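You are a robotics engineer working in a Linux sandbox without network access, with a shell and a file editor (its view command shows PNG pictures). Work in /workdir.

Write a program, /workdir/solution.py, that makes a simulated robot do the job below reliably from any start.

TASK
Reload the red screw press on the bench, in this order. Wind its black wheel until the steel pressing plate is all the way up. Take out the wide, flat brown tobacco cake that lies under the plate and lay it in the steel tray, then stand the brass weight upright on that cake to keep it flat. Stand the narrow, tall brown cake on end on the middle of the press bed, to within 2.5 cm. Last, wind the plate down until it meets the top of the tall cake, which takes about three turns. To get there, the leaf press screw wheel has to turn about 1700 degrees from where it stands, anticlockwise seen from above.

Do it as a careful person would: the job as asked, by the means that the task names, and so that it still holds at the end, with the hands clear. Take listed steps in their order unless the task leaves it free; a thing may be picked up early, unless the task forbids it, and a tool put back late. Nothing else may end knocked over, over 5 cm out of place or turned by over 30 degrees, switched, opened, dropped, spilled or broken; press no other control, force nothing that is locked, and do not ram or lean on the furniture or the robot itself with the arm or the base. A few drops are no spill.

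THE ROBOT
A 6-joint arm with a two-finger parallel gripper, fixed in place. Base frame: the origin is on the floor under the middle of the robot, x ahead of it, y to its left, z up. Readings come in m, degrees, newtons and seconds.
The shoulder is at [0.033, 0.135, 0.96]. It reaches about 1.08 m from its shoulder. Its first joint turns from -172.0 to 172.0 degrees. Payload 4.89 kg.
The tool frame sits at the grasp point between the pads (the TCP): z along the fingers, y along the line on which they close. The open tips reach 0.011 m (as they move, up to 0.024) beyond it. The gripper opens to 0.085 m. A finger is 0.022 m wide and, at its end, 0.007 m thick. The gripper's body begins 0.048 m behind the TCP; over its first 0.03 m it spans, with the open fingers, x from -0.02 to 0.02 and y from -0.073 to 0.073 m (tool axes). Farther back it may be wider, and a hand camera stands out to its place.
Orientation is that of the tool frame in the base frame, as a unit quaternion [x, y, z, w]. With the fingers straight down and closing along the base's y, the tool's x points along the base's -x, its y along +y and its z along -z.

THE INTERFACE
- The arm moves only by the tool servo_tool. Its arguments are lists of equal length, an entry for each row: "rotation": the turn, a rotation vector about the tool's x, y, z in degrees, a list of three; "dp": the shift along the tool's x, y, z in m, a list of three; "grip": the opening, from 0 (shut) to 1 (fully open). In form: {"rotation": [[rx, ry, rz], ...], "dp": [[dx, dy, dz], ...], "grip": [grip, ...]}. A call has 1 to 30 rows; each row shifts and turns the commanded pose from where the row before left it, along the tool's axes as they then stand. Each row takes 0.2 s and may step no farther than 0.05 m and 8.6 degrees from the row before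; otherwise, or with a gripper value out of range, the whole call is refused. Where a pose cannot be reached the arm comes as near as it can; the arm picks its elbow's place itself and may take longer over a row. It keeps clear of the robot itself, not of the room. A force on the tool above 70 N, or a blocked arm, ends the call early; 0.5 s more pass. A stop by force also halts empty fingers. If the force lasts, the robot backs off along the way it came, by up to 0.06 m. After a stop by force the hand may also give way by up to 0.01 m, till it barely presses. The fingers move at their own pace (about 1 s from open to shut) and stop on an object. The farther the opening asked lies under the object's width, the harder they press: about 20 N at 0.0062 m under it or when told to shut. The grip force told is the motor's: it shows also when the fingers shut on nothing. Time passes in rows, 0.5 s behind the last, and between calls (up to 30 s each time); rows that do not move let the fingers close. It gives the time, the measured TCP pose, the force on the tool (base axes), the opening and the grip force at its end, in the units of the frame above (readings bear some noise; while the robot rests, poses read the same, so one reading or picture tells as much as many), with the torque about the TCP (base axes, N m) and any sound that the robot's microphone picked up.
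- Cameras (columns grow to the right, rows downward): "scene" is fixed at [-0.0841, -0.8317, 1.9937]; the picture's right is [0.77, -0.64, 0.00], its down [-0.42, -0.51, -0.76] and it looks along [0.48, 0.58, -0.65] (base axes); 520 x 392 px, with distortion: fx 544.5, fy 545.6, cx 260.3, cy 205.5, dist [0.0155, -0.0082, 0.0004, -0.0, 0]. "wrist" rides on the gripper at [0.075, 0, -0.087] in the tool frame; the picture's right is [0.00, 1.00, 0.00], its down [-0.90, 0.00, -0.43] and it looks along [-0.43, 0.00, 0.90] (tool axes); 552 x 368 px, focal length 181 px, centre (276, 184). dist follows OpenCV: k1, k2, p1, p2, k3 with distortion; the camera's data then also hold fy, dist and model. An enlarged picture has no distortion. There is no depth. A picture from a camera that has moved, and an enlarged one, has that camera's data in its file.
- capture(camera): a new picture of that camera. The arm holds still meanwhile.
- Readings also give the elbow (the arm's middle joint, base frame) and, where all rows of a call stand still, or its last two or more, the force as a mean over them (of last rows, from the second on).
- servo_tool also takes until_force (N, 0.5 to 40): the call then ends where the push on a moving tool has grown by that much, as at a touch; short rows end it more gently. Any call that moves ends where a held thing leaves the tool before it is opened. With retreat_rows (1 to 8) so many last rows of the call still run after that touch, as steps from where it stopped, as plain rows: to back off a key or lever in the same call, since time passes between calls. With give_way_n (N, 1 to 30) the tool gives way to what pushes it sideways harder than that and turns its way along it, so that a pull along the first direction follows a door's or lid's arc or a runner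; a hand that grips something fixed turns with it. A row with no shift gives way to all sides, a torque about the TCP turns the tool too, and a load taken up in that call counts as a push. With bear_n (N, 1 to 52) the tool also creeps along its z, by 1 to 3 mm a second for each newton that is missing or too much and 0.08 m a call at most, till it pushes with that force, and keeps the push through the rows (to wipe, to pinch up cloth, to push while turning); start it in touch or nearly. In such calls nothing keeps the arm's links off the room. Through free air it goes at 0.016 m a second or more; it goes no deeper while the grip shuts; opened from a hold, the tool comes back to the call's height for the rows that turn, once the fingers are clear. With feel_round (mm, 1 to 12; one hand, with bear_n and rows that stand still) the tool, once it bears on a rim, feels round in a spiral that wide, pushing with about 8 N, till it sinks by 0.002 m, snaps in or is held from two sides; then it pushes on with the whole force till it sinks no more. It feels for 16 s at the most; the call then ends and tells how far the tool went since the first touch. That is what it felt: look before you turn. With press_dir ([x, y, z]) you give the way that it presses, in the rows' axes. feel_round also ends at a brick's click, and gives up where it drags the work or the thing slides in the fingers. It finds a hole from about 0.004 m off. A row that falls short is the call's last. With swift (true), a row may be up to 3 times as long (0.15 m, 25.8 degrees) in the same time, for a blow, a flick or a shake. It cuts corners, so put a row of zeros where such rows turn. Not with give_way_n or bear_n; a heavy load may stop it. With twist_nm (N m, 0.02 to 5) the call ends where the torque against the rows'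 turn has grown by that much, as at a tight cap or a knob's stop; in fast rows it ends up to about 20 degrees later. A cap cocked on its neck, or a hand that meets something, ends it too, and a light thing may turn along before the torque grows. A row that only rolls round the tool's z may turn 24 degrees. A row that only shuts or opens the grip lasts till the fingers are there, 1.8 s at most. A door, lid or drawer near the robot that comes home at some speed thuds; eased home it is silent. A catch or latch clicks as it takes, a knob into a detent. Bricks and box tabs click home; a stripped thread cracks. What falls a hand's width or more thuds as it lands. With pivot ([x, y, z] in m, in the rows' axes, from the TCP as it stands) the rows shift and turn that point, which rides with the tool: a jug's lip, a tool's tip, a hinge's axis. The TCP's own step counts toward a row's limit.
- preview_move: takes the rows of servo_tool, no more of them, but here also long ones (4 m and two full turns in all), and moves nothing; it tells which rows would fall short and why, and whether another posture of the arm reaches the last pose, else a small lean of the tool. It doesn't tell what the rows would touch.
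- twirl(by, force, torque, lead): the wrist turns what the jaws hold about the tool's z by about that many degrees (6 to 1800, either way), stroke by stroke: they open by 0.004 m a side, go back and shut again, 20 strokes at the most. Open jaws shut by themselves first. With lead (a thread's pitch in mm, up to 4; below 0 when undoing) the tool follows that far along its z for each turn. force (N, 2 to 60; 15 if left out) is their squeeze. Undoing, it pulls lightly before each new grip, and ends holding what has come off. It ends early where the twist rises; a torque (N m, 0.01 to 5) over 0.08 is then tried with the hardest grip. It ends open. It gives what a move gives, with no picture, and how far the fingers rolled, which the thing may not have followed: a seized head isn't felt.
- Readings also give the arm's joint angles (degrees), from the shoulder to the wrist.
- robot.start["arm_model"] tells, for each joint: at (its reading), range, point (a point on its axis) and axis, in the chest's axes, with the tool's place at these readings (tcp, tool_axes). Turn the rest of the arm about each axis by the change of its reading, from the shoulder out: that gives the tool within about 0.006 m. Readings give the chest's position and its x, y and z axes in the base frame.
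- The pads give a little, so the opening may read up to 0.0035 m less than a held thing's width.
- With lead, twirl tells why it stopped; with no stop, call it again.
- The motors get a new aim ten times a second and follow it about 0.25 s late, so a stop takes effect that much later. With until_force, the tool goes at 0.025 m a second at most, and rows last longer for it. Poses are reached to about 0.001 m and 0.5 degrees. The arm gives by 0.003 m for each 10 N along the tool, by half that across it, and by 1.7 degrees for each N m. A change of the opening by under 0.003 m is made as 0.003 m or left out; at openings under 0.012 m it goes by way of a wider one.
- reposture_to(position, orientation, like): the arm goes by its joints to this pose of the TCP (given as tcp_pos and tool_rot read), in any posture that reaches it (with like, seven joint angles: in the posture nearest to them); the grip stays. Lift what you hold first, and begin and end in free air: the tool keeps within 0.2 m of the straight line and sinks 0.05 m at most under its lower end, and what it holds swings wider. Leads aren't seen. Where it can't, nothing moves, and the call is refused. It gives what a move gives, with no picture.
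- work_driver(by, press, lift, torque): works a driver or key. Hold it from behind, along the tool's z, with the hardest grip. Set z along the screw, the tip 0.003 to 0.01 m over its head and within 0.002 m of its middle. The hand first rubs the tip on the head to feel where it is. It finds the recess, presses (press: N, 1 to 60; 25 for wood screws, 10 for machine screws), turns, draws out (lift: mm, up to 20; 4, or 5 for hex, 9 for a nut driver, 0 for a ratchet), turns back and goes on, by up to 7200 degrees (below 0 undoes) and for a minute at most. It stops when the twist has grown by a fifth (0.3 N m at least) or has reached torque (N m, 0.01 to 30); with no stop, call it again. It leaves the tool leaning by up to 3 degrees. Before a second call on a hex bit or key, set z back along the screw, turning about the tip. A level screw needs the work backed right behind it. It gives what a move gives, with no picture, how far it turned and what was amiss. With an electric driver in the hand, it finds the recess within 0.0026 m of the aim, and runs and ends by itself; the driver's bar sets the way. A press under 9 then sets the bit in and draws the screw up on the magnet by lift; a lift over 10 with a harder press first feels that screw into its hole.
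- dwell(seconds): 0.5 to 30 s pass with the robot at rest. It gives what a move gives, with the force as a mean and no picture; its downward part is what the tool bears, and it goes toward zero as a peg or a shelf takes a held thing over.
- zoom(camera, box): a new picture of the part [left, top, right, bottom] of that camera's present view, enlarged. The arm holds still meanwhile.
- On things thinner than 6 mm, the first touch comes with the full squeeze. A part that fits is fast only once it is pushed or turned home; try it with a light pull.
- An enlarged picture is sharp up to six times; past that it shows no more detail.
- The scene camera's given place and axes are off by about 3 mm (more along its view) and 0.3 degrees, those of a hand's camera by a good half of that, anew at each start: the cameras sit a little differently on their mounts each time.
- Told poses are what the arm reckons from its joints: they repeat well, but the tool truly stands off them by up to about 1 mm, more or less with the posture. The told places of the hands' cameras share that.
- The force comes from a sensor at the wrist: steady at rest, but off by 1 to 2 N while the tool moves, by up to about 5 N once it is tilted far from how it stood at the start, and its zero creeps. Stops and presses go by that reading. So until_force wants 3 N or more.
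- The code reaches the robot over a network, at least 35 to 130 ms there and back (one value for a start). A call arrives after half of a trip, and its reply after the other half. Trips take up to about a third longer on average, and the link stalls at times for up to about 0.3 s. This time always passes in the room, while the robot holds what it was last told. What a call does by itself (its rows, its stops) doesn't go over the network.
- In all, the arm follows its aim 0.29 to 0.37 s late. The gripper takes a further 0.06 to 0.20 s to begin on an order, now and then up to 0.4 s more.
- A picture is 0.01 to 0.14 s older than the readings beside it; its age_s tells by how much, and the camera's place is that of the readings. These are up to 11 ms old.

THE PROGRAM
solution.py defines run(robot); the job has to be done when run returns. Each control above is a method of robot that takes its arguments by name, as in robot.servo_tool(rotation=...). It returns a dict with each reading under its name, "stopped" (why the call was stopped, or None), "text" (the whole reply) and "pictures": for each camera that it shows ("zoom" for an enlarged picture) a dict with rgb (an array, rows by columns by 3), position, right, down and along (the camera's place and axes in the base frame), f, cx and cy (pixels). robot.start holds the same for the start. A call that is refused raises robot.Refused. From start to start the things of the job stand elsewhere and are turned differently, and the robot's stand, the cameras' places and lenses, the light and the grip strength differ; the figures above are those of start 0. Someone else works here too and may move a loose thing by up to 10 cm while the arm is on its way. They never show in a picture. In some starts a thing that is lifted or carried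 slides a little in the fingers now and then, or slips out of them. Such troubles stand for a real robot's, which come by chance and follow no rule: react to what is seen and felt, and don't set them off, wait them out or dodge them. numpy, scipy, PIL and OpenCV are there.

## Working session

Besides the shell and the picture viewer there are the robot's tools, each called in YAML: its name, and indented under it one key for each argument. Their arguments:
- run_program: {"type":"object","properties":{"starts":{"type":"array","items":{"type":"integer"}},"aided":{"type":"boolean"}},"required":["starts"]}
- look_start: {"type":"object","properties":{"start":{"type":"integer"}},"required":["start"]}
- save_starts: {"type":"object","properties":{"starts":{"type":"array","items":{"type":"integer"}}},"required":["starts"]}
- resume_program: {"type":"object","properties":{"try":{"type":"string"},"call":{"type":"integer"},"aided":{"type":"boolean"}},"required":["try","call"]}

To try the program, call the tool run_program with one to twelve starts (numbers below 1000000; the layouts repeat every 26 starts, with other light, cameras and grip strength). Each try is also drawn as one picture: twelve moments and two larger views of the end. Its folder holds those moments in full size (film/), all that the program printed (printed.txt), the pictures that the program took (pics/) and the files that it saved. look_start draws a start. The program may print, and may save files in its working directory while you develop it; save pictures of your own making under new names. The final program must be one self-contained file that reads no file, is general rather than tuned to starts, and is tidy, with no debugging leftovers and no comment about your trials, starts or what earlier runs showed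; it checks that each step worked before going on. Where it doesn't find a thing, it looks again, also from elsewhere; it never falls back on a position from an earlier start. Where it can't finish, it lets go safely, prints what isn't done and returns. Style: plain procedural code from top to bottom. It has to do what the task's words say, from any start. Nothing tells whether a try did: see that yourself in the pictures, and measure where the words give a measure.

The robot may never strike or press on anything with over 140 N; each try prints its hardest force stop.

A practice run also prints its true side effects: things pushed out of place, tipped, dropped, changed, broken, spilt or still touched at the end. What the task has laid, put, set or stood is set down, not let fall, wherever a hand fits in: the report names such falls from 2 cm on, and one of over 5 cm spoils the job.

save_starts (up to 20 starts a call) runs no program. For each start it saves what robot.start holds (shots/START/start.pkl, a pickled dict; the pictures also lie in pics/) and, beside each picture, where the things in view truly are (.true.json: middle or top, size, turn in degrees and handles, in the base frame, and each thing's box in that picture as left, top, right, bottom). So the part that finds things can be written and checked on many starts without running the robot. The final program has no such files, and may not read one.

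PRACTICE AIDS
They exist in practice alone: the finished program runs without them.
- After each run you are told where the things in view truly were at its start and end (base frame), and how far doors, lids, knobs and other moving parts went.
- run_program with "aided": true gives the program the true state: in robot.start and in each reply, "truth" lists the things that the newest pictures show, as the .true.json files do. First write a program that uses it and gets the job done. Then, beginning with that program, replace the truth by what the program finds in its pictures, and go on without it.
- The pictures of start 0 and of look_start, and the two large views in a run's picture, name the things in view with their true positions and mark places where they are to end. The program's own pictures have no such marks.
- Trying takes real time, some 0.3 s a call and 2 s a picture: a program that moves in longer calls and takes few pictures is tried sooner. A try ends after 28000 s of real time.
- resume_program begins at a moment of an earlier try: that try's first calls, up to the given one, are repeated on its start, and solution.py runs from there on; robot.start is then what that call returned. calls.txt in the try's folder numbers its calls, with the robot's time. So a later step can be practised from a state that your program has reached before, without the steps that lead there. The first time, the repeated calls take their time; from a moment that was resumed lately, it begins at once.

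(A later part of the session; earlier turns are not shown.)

```bash
cd /workdir; ls; ls dev; wc -l dev/*.py; cat dev/build.sh; cat dev/p0_head.py dev/p1_motion.py
```

```text
dev
pics
runs
shots
solution.py
start0
a_task.py
base.py
build.sh
data.py
e1.py
e2.py
e3.py
e4.py
env.py
fake.py
lib.py
m1.py
m2.py
m3.py
mkexp.py
p0_head.py
p1_motion.py
p2_vision.py
p3_task.py
p9_dev.py
sheet.py
show.py
t_plan.py
x1.py
x2.py
x3.py
   60 dev/a_task.py
   69 dev/base.py
   19 dev/data.py
   28 dev/e1.py
   17 dev/e2.py
   46 dev/e3.py
   15 dev/e4.py
   10 dev/env.py
   55 dev/fake.py
   37 dev/lib.py
   18 dev/m1.py
   21 dev/m2.py
   27 dev/m3.py
   17 dev/mkexp.py
   48 dev/p0_head.py
  281 dev/p1_motion.py
  147 dev/p2_vision.py
  265 dev/p3_task.py
   45 dev/p9_dev.py
   12 dev/sheet.py
   11 dev/show.py
   27 dev/t_plan.py
   15 dev/x1.py
   21 dev/x2.py
   15 dev/x3.py
 1326 total
cd /workdir; cat dev/p0_head.py dev/p1_motion.py dev/p3_task.py dev/a_task.py dev/p9_dev.py > solution.py
"""Reloads the screw press: plate up, flat cake into the tray, weight on it, tall cake in, plate down.

Once the press is found, places are given in its frame: the origin is on the floor under the screw,
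x points to the back of the bench, y to the left and z up. Lengths are in m, angles in degrees.
"""
from types import SimpleNamespace

import cv2
import numpy as np
from scipy.ndimage import map_coordinates
from scipy.optimize import minimize
from scipy.spatial.transform import Rotation

# The bench and the press. A box is (low corner, high corner).
BENCH_Z, BED_Z = 0.82, 0.85
BASE = ((-0.09, -0.15, BENCH_Z), (0.09, 0.15, BED_Z))
BEAM = ((-0.025, -0.15, 1.024), (0.025, 0.15, 1.064))
BEVEL = 0.005                           # of the base's and the beam's edges
GAUGE = ((-0.047, -0.104, 1.018), (-0.025, -0.056, 1.066))
COLUMN_Y, COLUMN_R = 0.128, 0.012
PLATE_X, PLATE_Y, PLATE_THICK = 0.06, 0.10, 0.014
PLATE_UP_Z = 0.9225                     # the plate's underside at its upper stop
PITCH = 0.009                           # plate travel for one turn
WHEEL_Z, WHEEL_R, RIM_R = 1.115, 0.085, 0.007
HANDLE_R, HANDLE_FOOT_Z, HANDLE_TOP_Z = 0.009, 1.123, 1.183
# What stands round the press: bench, wall, drying cabinet and conditioner.
FURNITURE = [((-0.34, -1.0, 0.0), (0.3, 1.0, BENCH_Z)), ((0.24, -1.0, 0.0), (0.5, 1.0, 2.5)),
             ((-0.24, 0.32, 0.0), (0.3, 0.8, 1.52)), ((-0.205, -1.0, 0.0), (0.3, -0.44, 1.17))]

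# The loose things.
FLAT = SimpleNamespace(name="flat cake", radius=0.030, height=0.024, grip_z=0.005, dip=43)
TALL = SimpleNamespace(name="tall cake", radius=0.019, height=0.045, grip_z=0.007, dip=33)
WEIGHT = SimpleNamespace(name="weight", radius=0.021, height=0.061, grip_z=0.008, dip=38)
TRAY_X, TRAY_Y, TRAY_FLOOR_Z, TRAY_RIM_Z = 0.10, 0.07, 0.824, 0.85

# The hand. "Dip" is how far the fingers point below level, "heading" where they point in plan.
FULL_GAP = 0.085
CRANK_DIP, CRANK_Z = 20, 1.165
LOW_DIP = 18                            # to reach under the plate
DOORSTEP = np.array([-0.06, 0.0, BED_Z])  # on the bed, where both dips fit: the grip is changed here

S = SimpleNamespace()                   # the robot, its newest readings and what is known of the bench


class GiveUp(Exception):
    """The job cannot go on."""


# ---------------------------------------------------------------- geometry

def level(heading):
    """The level unit vector of a heading."""
    return np.array([np.cos(np.radians(heading)), np.sin(np.radians(heading)), 0.0])


def bearing(v):
    return np.degrees(np.arctan2(v[1], v[0]))


def wrap(angle):
    return (angle + 180) % 360 - 180


def up(height):
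    return np.array([0.0, 0.0, height])


def turn_z(angle):
    return np.column_stack([level(angle), level(angle + 90), up(1)])


def tool_axes(heading, dip):
    """The tool's axes with the fingers closing level and the camera on top."""
    z = level(heading) * np.cos(np.radians(dip)) - up(np.sin(np.radians(dip)))
    y = level(heading - 90)
    return np.column_stack([np.cross(y, z), y, z])


def to_local(p):
    return (np.asarray(p, float) - S.origin) @ S.axes


def to_base(p):
    return S.axes @ p + S.origin


def shift_frame(x, y, yaw):
    """Moves the working frame onto a press that was seen at x, y, yaw in it."""
    S.origin = to_base(np.array([x, y, 0.0]))
    S.axes = S.axes @ turn_z(yaw)


def measure_arm(start):
    """The arm's link lengths and sideways offsets, from its model."""
    model = start["arm_model"]
    point, axis = np.array(model["point"]), np.array(model["axis"])
    side = (point - point[0]) @ axis[1]
    return SimpleNamespace(
        root=point[0] + start["chest position"], side=side, limits=np.array(model["range"]),
        upper=np.linalg.norm(point[3] - point[1] - (side[3] - side[1]) * axis[1]),
        fore=np.linalg.norm(point[4] - point[3]), wrist=abs((point[6] - point[5]) @ axis[5]),
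        hand=abs((model["tcp"] - point[5]) @ axis[6]))


def posture(p, R):
    """Joint angles and link spheres (x, y, z, radius) with elbow and wrist up; None if out of reach."""
    arm, root, z = S.arm, to_local(S.arm.root), R[:, 2]
    knuckle = p - arm.hand * z
    span = np.hypot(*(knuckle - root)[:2])
    if span < arm.side[5] + 0.05:
        return None
    swing = bearing(knuckle - root) - np.degrees(np.arcsin(arm.side[5] / span))
    out, left = level(swing), level(swing + 90)
    rise = np.cross(z, left) / np.linalg.norm(np.cross(z, left))
    wrist = knuckle + arm.wrist * rise
    u, v = (wrist - root) @ out, (wrist - root)[2]
    cosine = (u * u + v * v - arm.upper ** 2 - arm.fore ** 2) / (2 * arm.upper * arm.fore)
    if abs(cosine) > 0.97:
        return None
    bend = np.arccos(cosine)
    lean = np.arctan2(u, v) - np.arctan2(arm.fore * np.sin(bend), arm.upper + arm.fore * cosine)
    joints = np.degrees([0, lean, 0, bend, lean + bend + np.arctan2(rise[2], rise @ out) - np.pi,
                         -np.arccos(z @ left), np.arctan2(-rise @ R[:, 1], rise @ R[:, 0])])
    joints[0] = wrap(swing + bearing(S.axes[:, 0]))
    margin = np.array([3, 3, 0, 8, 4, 22, 5])
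    if np.any(joints < arm.limits[:, 0] + margin) or np.any(joints > arm.limits[:, 1] - margin):
        return None
    elbow = root + arm.upper * (out * np.sin(lean) + up(np.cos(lean)))
    fore_end = wrist + (arm.side[4] - arm.side[5]) * left
    links = [(root + arm.side[1] * left, elbow + arm.side[1] * left, 0.06),
             (elbow + (arm.side[1] + 0.02) * left, elbow + arm.side[3] * left, 0.062),
             (elbow + arm.side[3] * left, fore_end, 0.045), (fore_end - 0.02 * left, wrist, 0.044),
             (wrist + 0.02 * rise, knuckle, 0.044), (knuckle - 0.02 * z, p - 0.12 * z, 0.04)]
    spheres = np.vstack([np.c_[np.linspace(a, b, 9), np.full(9, r)] for a, b, r in links])
    return joints, spheres


def tip_reach(gap):
    """How far the fingertips stand out beyond the TCP at this opening."""
    return np.sqrt(0.057 ** 2 - (gap / 2 - 0.0063) ** 2) - 0.033


def hand_points(p, R, gap, tips):
    """Points on the hand's outline, with or without the fingertips, as spheres of no size."""
    width = 0.032 + gap / 2
    boxes = [((-0.053, -0.022, -0.121), (-0.032, 0.022, -0.085)), ((0.066, -0.013, -0.115), (0.096, 0.013, -0.082)),
             ((-0.02, -0.04, -0.085), (0.02, 0.04, -0.03)), ((-0.014, -width, -0.04), (0.014, width, -0.025)),
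             ((-0.014, -0.073, -0.095), (0.014, 0.073, -0.065))]
    if tips:
        boxes.append(((-0.011, -gap / 2 - 0.012, -0.025), (0.011, gap / 2 + 0.012, tip_reach(gap))))
    grid = np.stack(np.meshgrid(*[np.linspace(0, 1, n) for n in (2, 5, 3)]), -1).reshape(-1, 3)
    points = np.vstack([lo + grid * np.subtract(hi, lo) for lo, hi in boxes]) @ R.T + p
    return np.c_[points, np.zeros(len(points))]


def post_points(radius, heights, n=24):
    """Points round an upright cylinder, in a ring at each of the heights."""
    ring = radius * np.array([level(360 * k / n) for k in range(n)])
    return np.vstack([ring + up(z) for z in heights])


def plate_box(underside):
    return (-PLATE_X, -PLATE_Y, underside), (PLATE_X, PLATE_Y, underside + PLATE_THICK)


def box_distance(points, box):
    over = np.maximum(np.subtract(box[0], points), np.subtract(points, box[1]))
    return np.linalg.norm(np.maximum(over, 0), axis=1) + np.minimum(over.max(axis=1), 0)


def post_distance(points, foot, radius, height):
    aside = np.linalg.norm(points[:, :2] - foot[:2], axis=1) - radius
    above = np.abs(points[:, 2] - foot[2] - height / 2) - height / 2
    return np.hypot(np.maximum(aside, 0), np.maximum(above, 0)) + np.minimum(np.maximum(aside, above), 0)


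def clearance(p, R, gap=FULL_GAP, ignore=(), tips=False, load=None):
    """How near arm, hand and load come to anything known at this pose; -1 if it is out of reach."""
    found = posture(p, R)
    if found is None:
        return -1.0
    spheres = np.vstack([found[1], hand_points(p, R, gap, tips)])
    if load is not None:
        outline = p + R @ S.held_foot + post_points(load.radius, np.linspace(0, load.height, 5), 12)
        spheres = np.vstack([spheres, np.c_[outline, np.zeros(len(outline))]])
    c = spheres[:, :3]
    gaps = [box_distance(c, box) for box in FURNITURE + [BASE, BEAM, GAUGE, plate_box(S.plate_z)]]
    gaps += [post_distance(c, (0, y, BED_Z), COLUMN_R, 0.23) for y in (-COLUMN_Y, COLUMN_Y)]
    gaps.append(post_distance(c, (0, 0, WHEEL_Z - RIM_R), WHEEL_R + RIM_R, 2 * RIM_R))
    if S.handle is not None:
        gaps.append(post_distance(c, WHEEL_R * level(S.handle) + up(WHEEL_Z), HANDLE_R, HANDLE_TOP_Z - WHEEL_Z))
    if S.tray is not None:
        rim = ((-TRAY_X, -TRAY_Y, BENCH_Z), (TRAY_X, TRAY_Y, TRAY_RIM_Z))
        gaps.append(box_distance((c - [*S.tray[:2], 0]) @ turn_z(S.tray[2]), rim))
    for thing in (FLAT, TALL, WEIGHT):
        if thing not in ignore and S.foot.get(thing.name) is not None:
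            gaps.append(post_distance(c, S.foot[thing.name], thing.radius, thing.height))
    # Links swing wider and less surely than the hand, so their room counts for less.
    room = np.min(gaps, axis=0) - spheres[:, 3]
    return float(np.min(np.where(spheres[:, 3] > 0.04, np.minimum(room / 2, room), room)))


def facing(p):
    """The heading at which the arm reaches a point most naturally."""
    return bearing(p - to_local(S.arm.root))


def best_heading(poses_for, around, spread=40, **options):
    """The heading near `around` whose poses leave the most room, and that room."""
    def room(heading):
        return min(clearance(p, R, **options) for p, R in poses_for(heading))
    scored = [(min(room(h), 0.015) - 4e-5 * abs(h - around), h) for h in around + np.arange(-spread, spread + 1, 4)]
    heading = max(scored)[1]
    return heading, room(heading)


# ---------------------------------------------------------------- moving

def tool_pose():
    """The measured pose of the tool."""
    return to_local(S.now["tcp_pos"]), S.axes.T @ Rotation.from_quat(S.now["tool_rot"]).as_matrix()


def aimed_pose():
    """The commanded pose of the tool, which the rows of a move build on."""
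    return to_local(S.aim[0]), S.axes.T @ S.aim[1]


def note_aim(p, R):
    S.aim = to_base(p), S.axes @ R


def force():
    return np.array(S.now["contact_force"]) @ S.axes


def angle_between(A, B):
    return np.degrees(Rotation.from_matrix(A.T @ B).magnitude())


def line(start, end, step):
    """Poses from start (left out) to end, at most `step` and 7 degrees apart."""
    (p0, R0), (p1, R1) = start, end
    turn = Rotation.from_matrix(R0.T @ R1).as_rotvec()
    n = int(np.ceil(max(1, np.linalg.norm(p1 - p0) / step, np.degrees(np.linalg.norm(turn)) / 7)))
    return [(p0 + (p1 - p0) * k / n, R0 @ Rotation.from_rotvec(turn * k / n).as_matrix()) for k in range(1, n + 1)]


def follow(poses, **options):
    """Runs the tool through the poses. Returns why it stopped short, or None."""
    for first in range(0, len(poses), 30):
        path = [aimed_pose()] + poses[first:first + 30]
        steps = list(zip(path, path[1:]))
        S.now = S.robot.servo_tool(
            dp=[((p1 - p0) @ R0).tolist() for (p0, R0), (p1, _) in steps],
            rotation=[Rotation.from_matrix(R0.T @ R1).as_rotvec(degrees=True).tolist() for (_, R0), (_, R1) in steps],
            grip=[S.grip] * len(steps), **options)
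        if S.now["stopped"]:
            p, R = tool_pose()
            if "on the row's line" in S.now["stopped"]:
                passed = [pose for a, b in steps for pose in [a] + line(a, b, 0.0005)]
                p, R = min(passed, key=lambda pose: np.linalg.norm(pose[0] - p) + 0.002 * angle_between(pose[1], R))
            note_aim(p, R)
            return S.now["stopped"]
        note_aim(*path[-1])
    return None


def move(p, R=None, step=0.03, **options):
    """Moves the tool on a straight line. Returns why it stopped short, or None."""
    start = aimed_pose()
    return follow(line(start, (p, start[1] if R is None else R), step), **options)


def settle():
    """In free air, takes out any drift between the reckoned and the measured pose."""
    target = aimed_pose()
    for wait in (True, False):
        p, R = tool_pose()
        if np.linalg.norm(p - target[0]) < 0.001 and angle_between(R, target[1]) < 0.4:
            return
        if not wait:
            note_aim(p, R)
        move(*target)


def set_gap(gap):
    S.grip = float(np.clip(gap / FULL_GAP, 0, 1))
    follow([aimed_pose()])


def through(poses, step):
    """The path from the commanded pose through the given ones."""
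    return [pose for a, b in zip([aimed_pose()] + poses, poses) for pose in line(a, b, step)]


def roomiest(routes, enough, **options):
    """The first route whose path leaves enough room, else the one that leaves the most; and that room."""
    best = None, -2.0
    for route in routes:
        room = min(clearance(*pose, **options) for pose in through(route, 0.012))
        if room >= enough:
            return route, room
        if room > best[1]:
            best = route, room
    return best


def travel(p, R):
    """Takes the open, empty hand to a pose: directly if there is room, else over or round things."""
    S.grip = 1.0
    start, end = aimed_pose(), (p, R)
    routes = [[end]]
    for x, z in ((0, 0.96), (-0.2, 0.0), (-0.2, 1.0), (-0.26, 1.0), (-0.26, 1.1), (-0.22, 1.25)):
        def clear_of_press(q):
            return np.array([min(q[0], x), q[1], max(q[2], z)])
        via = clear_of_press((start[0] + p) / 2)
        routes += [[(via, tool_axes(facing(via), dip)), end] for dip in (25, 45)]
        routes.append([(clear_of_press(start[0]), start[1]), (clear_of_press(p), R), end])
    enough = min(0.02, *(clearance(*pose, tips=True) for pose in (start, end))) - 0.002
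    route, room = roomiest(routes, enough, tips=True)
    log("travel", p, "room %.4f" % room, "enough %.4f" % enough, len(route))
    if room < min(0, enough):
        raise GiveUp("there is no clear way for the arm")
    if follow(through(route, 0.04)):
        raise GiveUp("the arm was stopped on its way: " + S.now["stopped"])
    settle()
```

```bash
cd /workdir; cat dev/p2_vision.py dev/p3_task.py
```

```text
# ---------------------------------------------------------------- pictures

def view_of(picture):
    """A picture as maps of colour that shadows hardly change, with a mask of what is hidden in it."""
    r, g, b = np.log(cv2.GaussianBlur(picture["rgb"].astype(np.float32), (0, 0), 1.0) + 4).transpose(2, 0, 1)
    red = r + b - 2 * g
    neutral = np.abs(red) < 0.2
    if neutral.any():
        red -= np.median(red[neutral])
    return SimpleNamespace(picture=picture, red=red, yellow=g - b, brass=(g - b - red) / 2, steel=b - r,
                           hidden=np.zeros(red.shape, np.float32))


def project(view, points):
    """The pixels at which points appear, and how many pixels a metre spans there."""
    picture = view.picture
    axes = np.column_stack([picture["right"], picture["down"], picture["along"]])
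    seen = (np.asarray(points) @ S.axes.T + S.origin - picture["position"]) @ axes
    scale = picture["f"] / np.maximum(seen[..., 2], 0.005)
    return seen[..., :2] * scale[..., None] + [picture["cx"] - 0.5, picture["cy"] - 0.5], scale


def sample(image, pixels, outside=0.0):
    columns, rows = np.moveaxis(pixels, -1, 0)
    return map_coordinates(image, [rows, columns], order=1, cval=outside)


def silhouette(view, points):
    """The corners, in order, of the convex shape that points make in the picture."""
    return cv2.convexHull(project(view, points)[0].astype(np.float32))[:, 0]


def hide(view, points):
    corners = np.clip(silhouette(view, points), -20000, 20000)
    cv2.fillConvexPoly(view.hidden, np.round(corners).astype(np.int32), 1.0)


def box_points(box, bevel=0.0):
    """The corners of a box with bevelled edges."""
    middle, half = np.add(*box) / 2, np.subtract(box[1], box[0]) / 2
    signs = np.array([(x, y, z) for x in (-1, 1) for y in (-1, 1) for z in (-1, 1)])
    return np.vstack([middle + signs * (half - bevel * (1 - axis)) for axis in np.eye(3)])


def edge_steps(view, image, parts, band):
    """How much `image` falls from `band` inside to `band` outside the outline of these convex parts.

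    Gives the steps where the outline is in sight, and how much of it that is.
    """
    shapes = [silhouette(view, points) for points in parts]
    reach = max(1.3, band * project(view, parts[0][0])[1])
    spots, normals = [], []
    for corners in shapes:
        sides = np.roll(corners, -1, axis=0) - corners
        lengths = np.linalg.norm(sides, axis=1) + 1e-6
        ends = np.cumsum(lengths)
        along = (np.arange(64) + 0.5) / 64 * ends[-1]
        k = np.searchsorted(ends, along)
        spot = corners[k] + sides[k] * (1 - (ends[k] - along) / lengths[k])[:, None]
        free = np.ones(len(spot), bool)
        for other in shapes:
            if other is not corners:
                side, to = np.roll(other, -1, axis=0) - other, spot[:, None] - other
                free &= np.any(side[:, 0] * to[..., 1] < side[:, 1] * to[..., 0], axis=1)
        spots.append(spot[free])
        normals.append((sides[k, ::-1] * [1, -1] / lengths[k, None])[free])
    pixels = np.vstack(spots) + np.multiply.outer(reach * np.array([-1, -0.5, 0.5, 1]), np.vstack(normals))
    in_sight = sample(view.hidden, pixels, 1.0).max(axis=0) < 0.1
    return (np.array([0.5, 0.5, -0.5, -0.5]) @ sample(image, pixels))[in_sight], in_sight.mean()


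def outline_score(view, image, parts, band, full):
    """From 0 to 1: how much of the outline shows a step of the size `full`."""
    steps, share = edge_steps(view, image, parts, band)
    return np.tanh(steps / full).mean() * min(1, share / 0.3) if share else 0.0


def fit_outline(view, image, parts_at, guess, units, full, bands):
    """Adjusts `guess` until the outline lies on the picture's edges. `units` are the changes that shift it by 1 m."""
    for band in bands:
        simplex = np.vstack([guess, guess + np.diag(units) * band])
        guess = minimize(lambda x: -outline_score(view, image, parts_at(x), band, full), guess, method="Nelder-Mead",
                         options=dict(initial_simplex=simplex, maxfev=30 * len(guess), xatol=1e-4, fatol=1e-3)).x
    return guess


def edge_share(view, image, parts, least):
    """The share of the outline in sight that shows a step of at least this size."""
    steps, share = edge_steps(view, image, parts, 0.0025)
    return np.mean(steps > least) if share > 0.12 else 0.0


# ---------------------------------------------------------------- seeing the press

def placed(points, pose):
    """Points of a thing that stands at pose (x, y, yaw)."""
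    return points @ turn_z(pose[2]).T + [pose[0], pose[1], 0]


def fit_press(view, guess, bands):
    """The press's pose (x, y, yaw) from the outline of its red base and beam, and the share of it that fits."""
    def parts_at(pose):
        return [placed(box_points(box, BEVEL), pose) for box in (BASE, BEAM)]

    pose = fit_outline(view, view.red, parts_at, np.array(guess, float), [1, 1, 400], 0.4, bands)
    return pose, edge_share(view, view.red, parts_at(pose), 0.12)


def search_press(view):
    """Searches all the room in the arm's reach for the press. Returns its pose and the share that fits."""
    along = np.linspace(-0.135, 0.135, 9)
    red = [(x, y, z) for y in along for x, z in ((-0.09, 0.835), (-0.075, BED_Z), (-0.025, 1.04), (0, 1.064))]
    plain = [(x, y, z) for y in along for x, z in ((-0.115, BENCH_Z), (0.05, 1.09))]
    plain += [(x, y, z) for y in (-0.18, 0.18) for x, z in ((-0.07, 0.835), (0, 0.835), (0, 1.035), (0, 1.055))]
    plain += [(x, y, S.plate_z + PLATE_THICK) for x in (-0.04, 0) for y in (-0.07, -0.03, 0.03, 0.07)]
    points = np.array(red + plain)
    weights = np.r_[np.full(len(red), 1 / len(red)), np.full(len(plain), -1 / len(plain))]
    redness = cv2.GaussianBlur(np.clip(view.red, 0, 0.3), (0, 0), 1.5)
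    root, found = to_local(S.arm.root), []
    for heading in np.arange(-120, 121, 1.2):
        places = root[:2] + np.outer(np.arange(0.45, 1.05, 0.015), level(heading)[:2])
        for yaw in heading + np.arange(-48, 49, 8):
            pixels = project(view, placed(points, (0, 0, yaw)) + np.c_[places, 0 * places[:, 0]][:, None])[0]
            scores = sample(redness, pixels) @ weights
            found.append((scores.max(), *places[scores.argmax()], yaw))
    fits = [fit_press(view, pose[1:], (0.016, 0.008, 0.004)) for pose in sorted(found)[-5:]]
    return max(fits, key=lambda fit: fit[1])


def handle_bearing(view):
    """The angle at which the bright red handle stands on the wheel, or None."""
    def parts_at(angle):
        return [WHEEL_R * level(angle[0]) + post_points(HANDLE_R, (HANDLE_FOOT_Z, HANDLE_TOP_Z))]

    bright = np.maximum(view.red, 0.55)
    guess = max(np.arange(0.0, 360, 3)[:, None], key=lambda a: outline_score(view, bright, parts_at(a), 0.005, 0.5))
    angle = fit_outline(view, bright, parts_at, guess, [670], 0.5, (0.004, 0.002))
    return angle[0] if edge_share(view, bright, parts_at(angle), 0.1) > 0.5 else None


def plate_height(view):
    """The height of the plate's underside, from its edge against the red bed, or None."""
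    heights = np.arange(BED_Z + 0.015, PLATE_UP_Z + 0.012, 0.0005)
    edge = np.array([[(-PLATE_X, y, z) for y in np.linspace(-0.085, 0.085, 18)] for z in heights])
    above, below = (sample(view.red, project(view, edge + up(by))[0]) for by in (0.001, -0.001))
    steps = (below - above).mean(axis=1)
    return heights[steps.argmax()] if steps.max() > 0.1 else None
# ---------------------------------------------------------------- handling the loose things

def grasp_pose(thing, foot, heading, dip):
    """The pose in which the pads hold an upright thing low on its sides."""
    drop = tip_reach(2 * thing.radius) * np.sin(np.radians(dip)) + 0.011 * np.cos(np.radians(dip))
    return foot + up(drop + thing.grip_z) - 0.006 * level(heading), tool_axes(heading, dip)


def backed(pose, distance):
    """The pose drawn back along the fingers, on a way that curves a little upward."""
    return pose[0] - distance * pose[1][:, 2] + up(2.2 * distance ** 2), pose[1]


def holding(thing):
    return abs(S.now["finger_gap"] - (2 * thing.radius - 0.001)) < 0.006


def pick(thing, foot, dip, heading_for):
    """Grips a thing that was last seen at `foot`. Returns the heading of the grip, or None."""
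    for _ in range(3):
        heading = heading_for(foot)
        travel(*backed(grasp_pose(thing, foot, heading, dip), 0.09))
        expected, foot = foot, look_at(thing, foot)
        if foot is None:
            return None
        if np.linalg.norm(foot - expected) < 0.012:
            break
    else:
        return None
    grasp = grasp_pose(thing, foot, heading, dip)
    log("pick", thing.name, foot, heading)
    stopped = move(*backed(grasp, 0.035), step=0.02)
    shoot("near " + thing.name)
    stopped = stopped or move(*grasp, step=0.005, until_force=6)
    if not stopped:
        set_gap(0)
        log("gap", S.now["finger_gap"], S.now["grip_force"], force())
        if holding(thing):
            S.held, S.held_foot, S.foot[thing.name] = thing, (foot - grasp[0]) @ grasp[1], None
            return heading
    set_gap(FULL_GAP)
    move(*backed(grasp, 0.09))
    return None


def carry(thing, route):
    """Moves the held thing along a route. Tells whether it is still in the hand."""
    log("carry room", min(clearance(*pose, gap=2 * thing.radius) for pose in through(route, 0.015)))
    stopped = follow(through(route, 0.015))
    log("carry", S.now["finger_gap"], force(), stopped)
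    return not stopped and holding(thing)


def carry_over(thing, goal, heading, dip):
    """Carries the held thing to a place over `goal`, as low as the things on the way allow."""
    p, R = aimed_pose()
    end = grasp_pose(thing, goal, heading, dip)
    below = end[0][2] - goal[2]
    routes = []
    for height in (0.863, 0.88, 0.9):
        first, last = np.r_[p[:2], height + below], np.r_[end[0][:2], height + below]
        routes.append([(first, R), (last, end[1])])
        for x in (-0.12, -0.16):
            routes.append([(first, R), (np.r_[min(x, first[0]), first[1:]], R),
                           (np.r_[min(x, last[0]), last[1:]], end[1]), (last, end[1])])
    options = dict(gap=2 * thing.radius, load=thing)
    scored = []
    for route in routes:
        path = [pose for a, b in zip(route, route[1:]) for pose in line(a, b, 0.012)]
        scored.append(min(0.007, min(clearance(*pose, **options) for pose in path)))
        if scored[-1] >= 0.007:
            break
    log("carry_over", np.round(scored, 4))
    if max(scored) < 0.001:
        raise GiveUp(f"there is no clear way for the {thing.name}")
    return carry(thing, routes[int(np.argmax(scored))])


def set_down(thing, goal, heading, dip):
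    """Lowers the held thing onto `goal` until it touches."""
    p, R = grasp_pose(thing, goal, heading, dip)
    touched = aimed_pose()[0][2] > p[2] + 0.012 and move(p + up(0.01), R, step=0.003, until_force=4)
    touched = touched or move(p - up(0.006), R, step=0.0012, until_force=3)
    log("lower", aimed_pose()[0] - p, force(), "gap", S.now["finger_gap"])
    return bool(touched)


def let_go(thing):
    """Opens the fingers and draws the hand clear."""
    set_gap(2 * thing.radius + 0.016)
    S.held = None
    p, R = aimed_pose()
    heading, dip = bearing(R[:, 2]), -np.degrees(np.arcsin(R[2, 2]))
    steeper = tool_axes(heading, dip + 20)
    routes = [[backed((p, axes), 0.035), backed((p, axes), 0.09)] for axes in (R, steeper)]
    route, room = roomiest(routes, min(0.01, clearance(p, R, gap=S.grip * FULL_GAP) - 0.001), gap=S.grip * FULL_GAP)
    log("let go", len(route), room)
    follow(through(route, 0.015))
    S.grip = 1.0
    settle()


def shuttle(thing, foot, goal):
    """Moves a cake along the bed, under the plate, with the hand nearly level."""
    def heading_for(place):
        def poses(heading):
            return [backed(grasp_pose(thing, place, heading, LOW_DIP), d) for d in (0, 0.02, 0.04, 0.06, 0.09)]
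        heading, room = best_heading(poses, 0, 32, ignore=[thing])
        log("shuttle heading", heading, room)
        if room < 0.002:
            raise GiveUp("the way under the plate is blocked")
        return heading

    if pick(thing, foot, LOW_DIP, heading_for) is None:
        return
    p, R = aimed_pose()
    heading = heading_for(goal)
    if carry(thing, [(p + up(0.005), R), grasp_pose(thing, goal + up(0.005), heading, LOW_DIP)]):
        set_down(thing, goal, heading, LOW_DIP)
    note_place(thing)
    let_go(thing)


def note_place(thing):
    p, R = aimed_pose()
    S.foot[thing.name] = p + R @ S.held_foot


def transfer(thing, foot, goal, look_again):
    """Takes a thing from open ground to `goal`, which `look_again` finds anew from close by."""
    def heading_for(start, gap=FULL_GAP):
        heading, room = best_heading(lambda h: [grasp_pose(thing, start, h, thing.dip)], facing(start),
                                     ignore=[thing], gap=gap)
        log("heading", heading, room)
        if room < 0.001:
            raise GiveUp(f"there is no room for the hand at the {thing.name}")
        return heading

    if pick(thing, foot, thing.dip, heading_for) is None:
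        return
    heading = heading_for(goal, 2 * thing.radius + 0.016)
    kept = carry_over(thing, goal - 0.075 * level(heading) * (look_again is not None), heading, thing.dip)
    if kept and look_again is not None:
        goal = look_again()
        heading = heading_for(goal, 2 * thing.radius + 0.016)
        kept = carry_over(thing, goal, heading, thing.dip)
    shoot("held " + thing.name)
    if kept:
        set_down(thing, goal, heading, thing.dip)
    note_place(thing)
    let_go(thing)


def tray_spot():
    """The place for the flat cake: on the tray's middle line, toward its nearer end."""
    return np.r_[S.tray[:2], TRAY_FLOOR_Z] - 0.02 * level(S.tray[2])


def in_tray(foot):
    x, y, _ = np.abs((foot - np.r_[S.tray[:2], 0]) @ turn_z(S.tray[2]))
    return x < TRAY_X - 0.035 and y < 0.025 and abs(foot[2] - TRAY_FLOOR_Z) < 0.006


def under_plate(foot):
    return abs(foot[2] - BED_Z) < 0.006 and foot[0] > DOORSTEP[0] + 0.012


def unload_flat_cake():
    def tray_spot_anew():
        look_at_tray()
        return tray_spot()

    for _ in range(7):
        foot = find(FLAT)
        if in_tray(foot):
            return
        if under_plate(foot):
            shuttle(FLAT, foot, DOORSTEP)
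        else:
            transfer(FLAT, foot, tray_spot(), tray_spot_anew)
    raise GiveUp("the flat cake could not be brought into the tray")


def place_weight():
    def cake_top_anew():
        look_at(FLAT, S.foot[FLAT.name])
        return S.foot[FLAT.name] + up(FLAT.height)

    for _ in range(6):
        top = S.foot[FLAT.name] + up(FLAT.height)
        foot = find(WEIGHT)
        if np.linalg.norm(foot - top) < 0.01:
            return
        transfer(WEIGHT, foot, top, cake_top_anew)
    raise GiveUp("the weight could not be stood on the flat cake")


def load_tall_cake():
    for _ in range(7):
        foot = find(TALL)
        if np.linalg.norm(foot - up(BED_Z)) < 0.012:
            return
        if abs(foot[2] - BED_Z) < 0.006:
            shuttle(TALL, foot, up(BED_Z))
        else:
            transfer(TALL, foot, DOORSTEP, None)
    raise GiveUp("the tall cake could not be stood on the bed")


# ---------------------------------------------------------------- winding

def crank_pose(angle):
    return WHEEL_R * level(angle) + up(CRANK_Z), tool_axes(facing(up(1)), CRANK_DIP)


def on_handle():
    return abs(S.now["finger_gap"] - 2 * HANDLE_R) < 0.004


def wind(way, free_turn, most_turn):
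    """Cranks the wheel (way 1: anticlockwise) until it resists. Returns the angle turned and whether it did."""
    heading = facing(up(1))
    travel(up(1.25) - 0.2 * level(heading), tool_axes(heading, CRANK_DIP))
    first = angle = look_at_handle()
    p, R = crank_pose(angle)
    S.handle = None
    move(p - 0.06 * R[:, 2])
    settle()
    unloaded = force()
    move(p, step=0.012)
    set_gap(0)
    log("crank gap", S.now["finger_gap"], force() - unloaded)

    def turn(by, step, **options):
        nonlocal angle
        stopped = follow([crank_pose(a) for a in np.linspace(angle, angle + way * by, int(np.ceil(by / step)) + 1)[1:]], **options)
        angle += way * by if not stopped else way * ((way * (bearing(aimed_pose()[0]) - angle) + 10) % 360 - 10)
        F = force() - unloaded
        log("turn %.1f wheel %s Ft %.1f Fr %.1f" % (way * (angle - first), wheel_now(), -way * F @ level(angle + 90), F @ level(angle)), bool(stopped), S.now["finger_gap"])
        return stopped

    def resistance():
        return -way * (force() - unloaded) @ level(angle + 90)

    blocked = False
    for _ in range(60):
        turned = way * (angle - first)
        if blocked or turned >= most_turn or not on_handle():
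            break
        if turned < free_turn - 1:
            turn(min(300, free_turn - turned), 12)
        elif turn(45, 3, until_force=18):
            for _ in range(3):
                turn(1.5, 1.5)
                blocked = resistance() > 14
                if blocked:
                    break
    set_gap(0.05)
    move(*backed(aimed_pose(), 0.07))
    settle()
    S.handle = angle
    log("released", wheel_now())
    return way * (angle - first), blocked
```

```bash
cd /workdir; cat dev/a_task.py dev/p9_dev.py dev/env.py dev/data.py dev/mkexp.py; cat /tmp/t3.py /tmp/t4.py
```

```text
# ---------------------------------------------------------------- aided stand-ins
def shoot(label, around=None, size=0.1):
    D.label = label
    if around is None:
        return S.robot.capture(camera="wrist")
    p, R = tool_pose()
    d = (around - p - R @ S.mount[0]) @ (R @ S.mount[1])
    c = np.array([276, 184]) + 181 * d[:2] / d[2]
    r = float(np.clip(181 * size / d[2], 46, 276)); half = np.array([r, r * 2 / 3]); c = np.clip(c, half, [552, 368] - half)
    S.robot.zoom(camera="wrist", box=[int(v) for v in (*(c - half), *(c + half))])
def true_foot(thing):
    t = D.truth[thing.name]; p = to_local(t["centre"]); p[2] = t["foot_top_z"][0]
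    if t["tilt"] > 20 and t["tilt"] < 160:
        shoot("lying"); survey(); raise GiveUp("lying " + thing.name)
    S.foot[thing.name] = p; return p
def true_tray():
    t = D.truth["traytop"]; S.tray = np.r_[to_local(t["top"])[:2], (t["yaw"] - bearing(S.axes[:, 0]) + 90) % 180 - 90]
def wheel_now(): return D.truth["leaf press screw wheel"]["now"]
def look_at_handle():
    shoot("handle", up(1.13), 0.17)
    return bearing(to_local(D.truth["leaf press screw wheel"]["handles"][0]))
def look_at(thing, foot):
    shoot("at " + thing.name, foot + up(thing.height / 2), 0.12); return true_foot(thing)
def look_at_tray():
    shoot("tray", np.r_[S.tray[:2], 0.84], 0.2); true_tray()
def find(thing):
    if np.linalg.norm(S.foot[thing.name] - aimed_pose()[0]) > 0.16: survey()
    else: shoot("find " + thing.name, S.foot[thing.name], 0.15)
    return true_foot(thing)
def survey():
    p = np.array([-0.33, -0.06, 1.0])
    h, room = best_heading(lambda h: [(p, tool_axes(h, 55))], 0)
    log("survey", h, room)
    travel(p, tool_axes(h, 55)); shoot("survey")
    true_tray()
    for t in (TALL, WEIGHT):
        if D.truth[t.name]["tilt"] < 20: true_foot(t)

def run(robot):
    S.robot, S.now, S.grip, S.handle, S.tray, S.foot, S.held, S.plate_z = robot, robot.start, 1.0, None, None, {}, None, 0.88
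    S.arm = measure_arm(robot.start)
    p, R = tool_pose(); w = robot.start["pictures"]["wrist"]
    S.mount = (w["position"] - p) @ R, R.T @ np.column_stack([w["right"], w["down"], w["along"]])
    note_aim(p, R)
    P = D.truth["leaf press screw wheel"]["pivot"]; shift_frame(P[0], P[1], D.truth["weight"]["yaw"] - 90)
    h = facing(up(1)); root = to_local(S.arm.root)
    p, R = root + 0.46 * level(h) + up(0.33), tool_axes(h, 20)
    S.now = robot.reposture_to(position=to_base(p).tolist(), orientation=Rotation.from_matrix(S.axes @ R).as_quat().tolist(), like=posture(p, R)[0].tolist())
    note_aim(p, R); settle()
    shoot("lookout"); shoot("lookout", up(1.0), 0.33)
    try:
        log(wind(1, 1640, 2000)); S.plate_z = PLATE_UP_Z
        survey()
        travel(np.array([-0.21, 0, 0.94]), tool_axes(0, LOW_DIP)); shoot("plate", up(0.89), 0.19); true_foot(FLAT)
        unload_flat_cake(); place_weight(); load_tall_cake()
        travel(np.array([-0.23, 0, 0.91]), tool_axes(0, LOW_DIP)); shoot("loaded", up(0.88), 0.19)
        log(wind(-1, 1060, 1200))
        travel(np.array([-0.23, 0, 0.91]), tool_axes(0, LOW_DIP)); shoot("end", up(0.88), 0.19); survey()
    except GiveUp as e:
        print("GIVEUP", e)


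# ================= development harness =================
import pickle, time
np.set_printoptions(precision=4, suppress=True, linewidth=200)
D = SimpleNamespace(truth={}, shots=[], label="", rel=None)
def log(*a):
    print("[%.1f]" % S.now.get("time_s", 0), *a)
def absorb(r):
    for t in r.get("truth", []) or []:
        n = t["name"]
        if "cake" in n: n = "flat cake" if max(t["size"]) > 0.05 else "tall cake"
        elif "weight" in n: n = "weight"
        elif "tray" in n: n = "tray" if "centre" in t else "traytop"
        old = D.truth.get(n); D.truth[n] = t
        if n in ("flat cake", "tall cake", "weight", "traytop", "tray") and old is not None:
            k = "centre" if "centre" in t else "top"
            if getattr(S, "held", None) is not None and S.held.name == n and "tcp_pos" in r:
                Rt = Rotation.from_quat(r["tool_rot"]).as_matrix(); rel = (np.array(t[k]) - r["tcp_pos"]) @ Rt
                if D.rel is None or np.linalg.norm(rel - D.rel[0]) > 0.002 or abs(t["tilt"] - D.rel[1]) > 2:
                    print("      inhand", n, rel * 1000, "tilt", t["tilt"], "at", to_local(t[k]), "gap", r["finger_gap"], "t", r["time_s"]); D.rel = rel, t["tilt"]
            elif np.linalg.norm(np.subtract(old[k], t[k])) > 0.0025 or abs(old.get("tilt", 0) - t.get("tilt", 0)) > 3:
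                print("      truth", n, to_local(old[k]), "->", to_local(t[k]), "tilt", t.get("tilt"), "yaw", t.get("yaw"), "tcp", to_local(r["tcp_pos"]) if "tcp_pos" in r else None)
    for c, p in r.get("pictures", {}).items():
        q = dict(p); q["rgb"] = cv2.imencode(".png", p["rgb"])[1]
        D.shots.append(dict(label=D.label, cam=c, pic=q, truth=dict(D.truth), frame=(S.origin.copy(), S.axes.copy()), gap=S.now.get("finger_gap") if hasattr(S, "now") else None))
class Proxy:
    def __init__(self, robot): self.r = robot; self.start = robot.start; self.Refused = robot.Refused; self.n = 0
    def __getattr__(self, name):
        def call(**kw):
            if self.n > 450 or S.now.get("time_s", 0) > 700: raise SystemExit("watchdog")
            if getattr(S, "held", None) is None: D.rel = None
            r = getattr(self.r, name)(**kw); self.n += 1
            if r.get("stopped") and "changed by as much" not in r["stopped"]: print("   call", self.n, name, "STOP", r["stopped"], r.get("contact_force"))
            for l in r["text"].split("\n"):
                if "sound" in l or "heard" in l: print("   call", self.n, l)
            absorb(r); return r
        return call
real_run = run
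def run(robot):
    P = Proxy(robot); D.proxy = P
    S.origin, S.axes, S.now = np.zeros(3), np.eye(3), robot.start
    absorb(robot.start)
    try: real_run(P)
    finally: pickle.dump(D.shots, open("shots.pkl", "wb"))
import sys,time;sys.path.insert(0,'/workdir/dev')
from data import *
exec(''.join(open('/workdir/dev/'+f).read() for f in ['p0_head.py','p1_motion.py','p2_vision.py']))
def log(*a): pass
def start(n): return pickle.load(open(f'/workdir/shots/{n}/start.pkl','rb'))
def pic(s): q=dict(s['pic']);q['rgb']=rgb(s);return q
def draw(view,parts,im=None,col=(0,255,0)):
    im=view.picture['rgb'].copy() if im is None else im
    for p in parts: cv2.polylines(im,[np.round(np.clip(silhouette(view,p),-2e3,2e3)*16).astype(np.int32)],True,col,1,cv2.LINE_AA,4)
    return im
import pickle,cv2,glob,numpy as np,sys,os
sys.path.insert(0,'/workdir/dev');import lib
def load(pattern='0*'):
    out=[]
    for d in sorted(glob.glob('/workdir/runs/'+pattern)):
        if not os.path.exists(d+'/shots.pkl'): continue
        n=int(d.split('start')[-1]);o,yaw=lib.truth(n)
        for i,s in enumerate(pickle.load(open(d+'/shots.pkl','rb'))):
            s['run']=d.split('/')[-1];s['i']=i;s['n']=n;s['o']=np.array([*o,0]);s['Q']=lib.Rz(yaw);out.append(s)
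    return out
def rgb(s): return cv2.imdecode(s['pic']['rgb'],1)
def sheet(ims,cols,w=552,h=368,names=None,path='/workdir/pics/s.png'):
    W=np.zeros((h*((len(ims)+cols-1)//cols),w*cols,3),np.uint8)
    for i,im in enumerate(ims):
        if im.ndim==2: im=np.dstack([im]*3)
        im=cv2.resize(im,(w,h),interpolation=cv2.INTER_AREA)
        if names: cv2.putText(im,str(names[i]),(2,12),0,0.42,(0,255,0),1)
        W[(i//cols)*h:(i//cols+1)*h,(i%cols)*w:(i%cols+1)*w]=im
    cv2.imwrite(path,W[...,::-1])
"""python3 dev/mkexp.py START EXPERIMENT.py [more parts]: builds a solution.py for resume_program."""
import sys,pickle,numpy as np
sys.path.insert(0,'/workdir/dev');import lib
n=int(sys.argv[1])
src=''.join(open('/workdir/dev/'+f).read() for f in ['p0_head.py','p1_motion.py']+sys.argv[3:])
exec(open('/workdir/dev/p0_head.py').read()+open('/workdir/dev/p1_motion.py').read())
st=pickle.load(open(f'/workdir/shots/{n%26}/start.pkl','rb'));o,yaw=lib.truth(n);a=measure_arm(st)
arm=', '.join(f"{k}=np.array({np.asarray(v).tolist()})" for k,v in vars(a).items())
src+=f'''
def resume(robot):
    S.robot, S.now, S.grip, S.handle, S.tray, S.foot, S.held, S.plate_z = robot, robot.start, 1.0, None, None, {{}}, None, PLATE_UP_Z
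    S.arm = SimpleNamespace({arm})
    S.origin, S.axes = np.array({[*o.tolist(),0]}), turn_z({yaw})
    S.grip = min(1.0, robot.start["finger_gap"] / FULL_GAP)
    note_aim(*tool_pose())
'''+open(sys.argv[2]).read()+open('/workdir/dev/p9_dev.py').read()
open('/workdir/solution.py','w').write(src)
exec(open('/workdir/dev/env.py').read())
ims=[]
for n in range(26):
    st=start(n);S.origin,S.axes,S.plate_z=np.zeros(3),np.eye(3),0.88;S.arm=measure_arm(st);o,yaw=lib.truth(n)
    t=time.time();v=view_of(st['pictures']['scene']);pose,sh=search_press(v)
    print(n,((pose[:2]-o)*1000).round(1),round(wrap(pose[2]-yaw),1),'%.2f'%sh,'%.1fs'%(time.time()-t),st['pictures']['scene'].get('dist'),st['pictures']['scene']['f'],st['pictures']['scene'].get('fy'))
    ims.append(draw(v,[placed(box_points(b,BEVEL),pose) for b in (BASE,BEAM)]))
sheet(ims,6,312,235)
exec(open('/workdir/dev/env.py').read())
A=load('00[89]*');ims=[];rng=np.random.default_rng(0)
for bev in (0.0,0.003,0.005,0.007):
  BEVEL=bev
  for lab in ('lookout','plate'):
    E=[]
    for s in A:
        if s['label']==lab and s['cam']=='zoom':
            S.origin,S.axes=s['o'],s['Q'];v=view_of(pic(s))
            pose,sh=fit_press(v,rng.normal(0,[.01,.01,1.5]),(0.016,0.008,0.004,0.002));E.append([*pose[:2]*1000,pose[2],sh])
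            if bev==0.005 and len(E)<4: ims.append(draw(v,[placed(box_points(b,BEVEL),pose) for b in (BASE,BEAM)]))
    E=np.array(E);print(bev,lab,E.mean(0).round(2),E.std(0).round(2))
    if bev==0.005: print(E.round(2).T)
sheet(ims,3)
for s in A:
    if s['cam']!='zoom': continue
    S.origin,S.axes=s['o'],s['Q']
    if s['label']=='handle':
        a=handle_bearing(view_of(pic(s)));print('h%.1f'%wrap(a-bearing(to_local(s['truth']['leaf press screw wheel']['handles'][0]))),end=' ')
    if s['label'] in('plate','end','loaded'):
        z=plate_height(view_of(pic(s)));print('p%.1f'%(1000*(z-(PLATE_UP_Z-s['truth']['leaf press screw wheel']['now']/360*PITCH))),end=' ')
```

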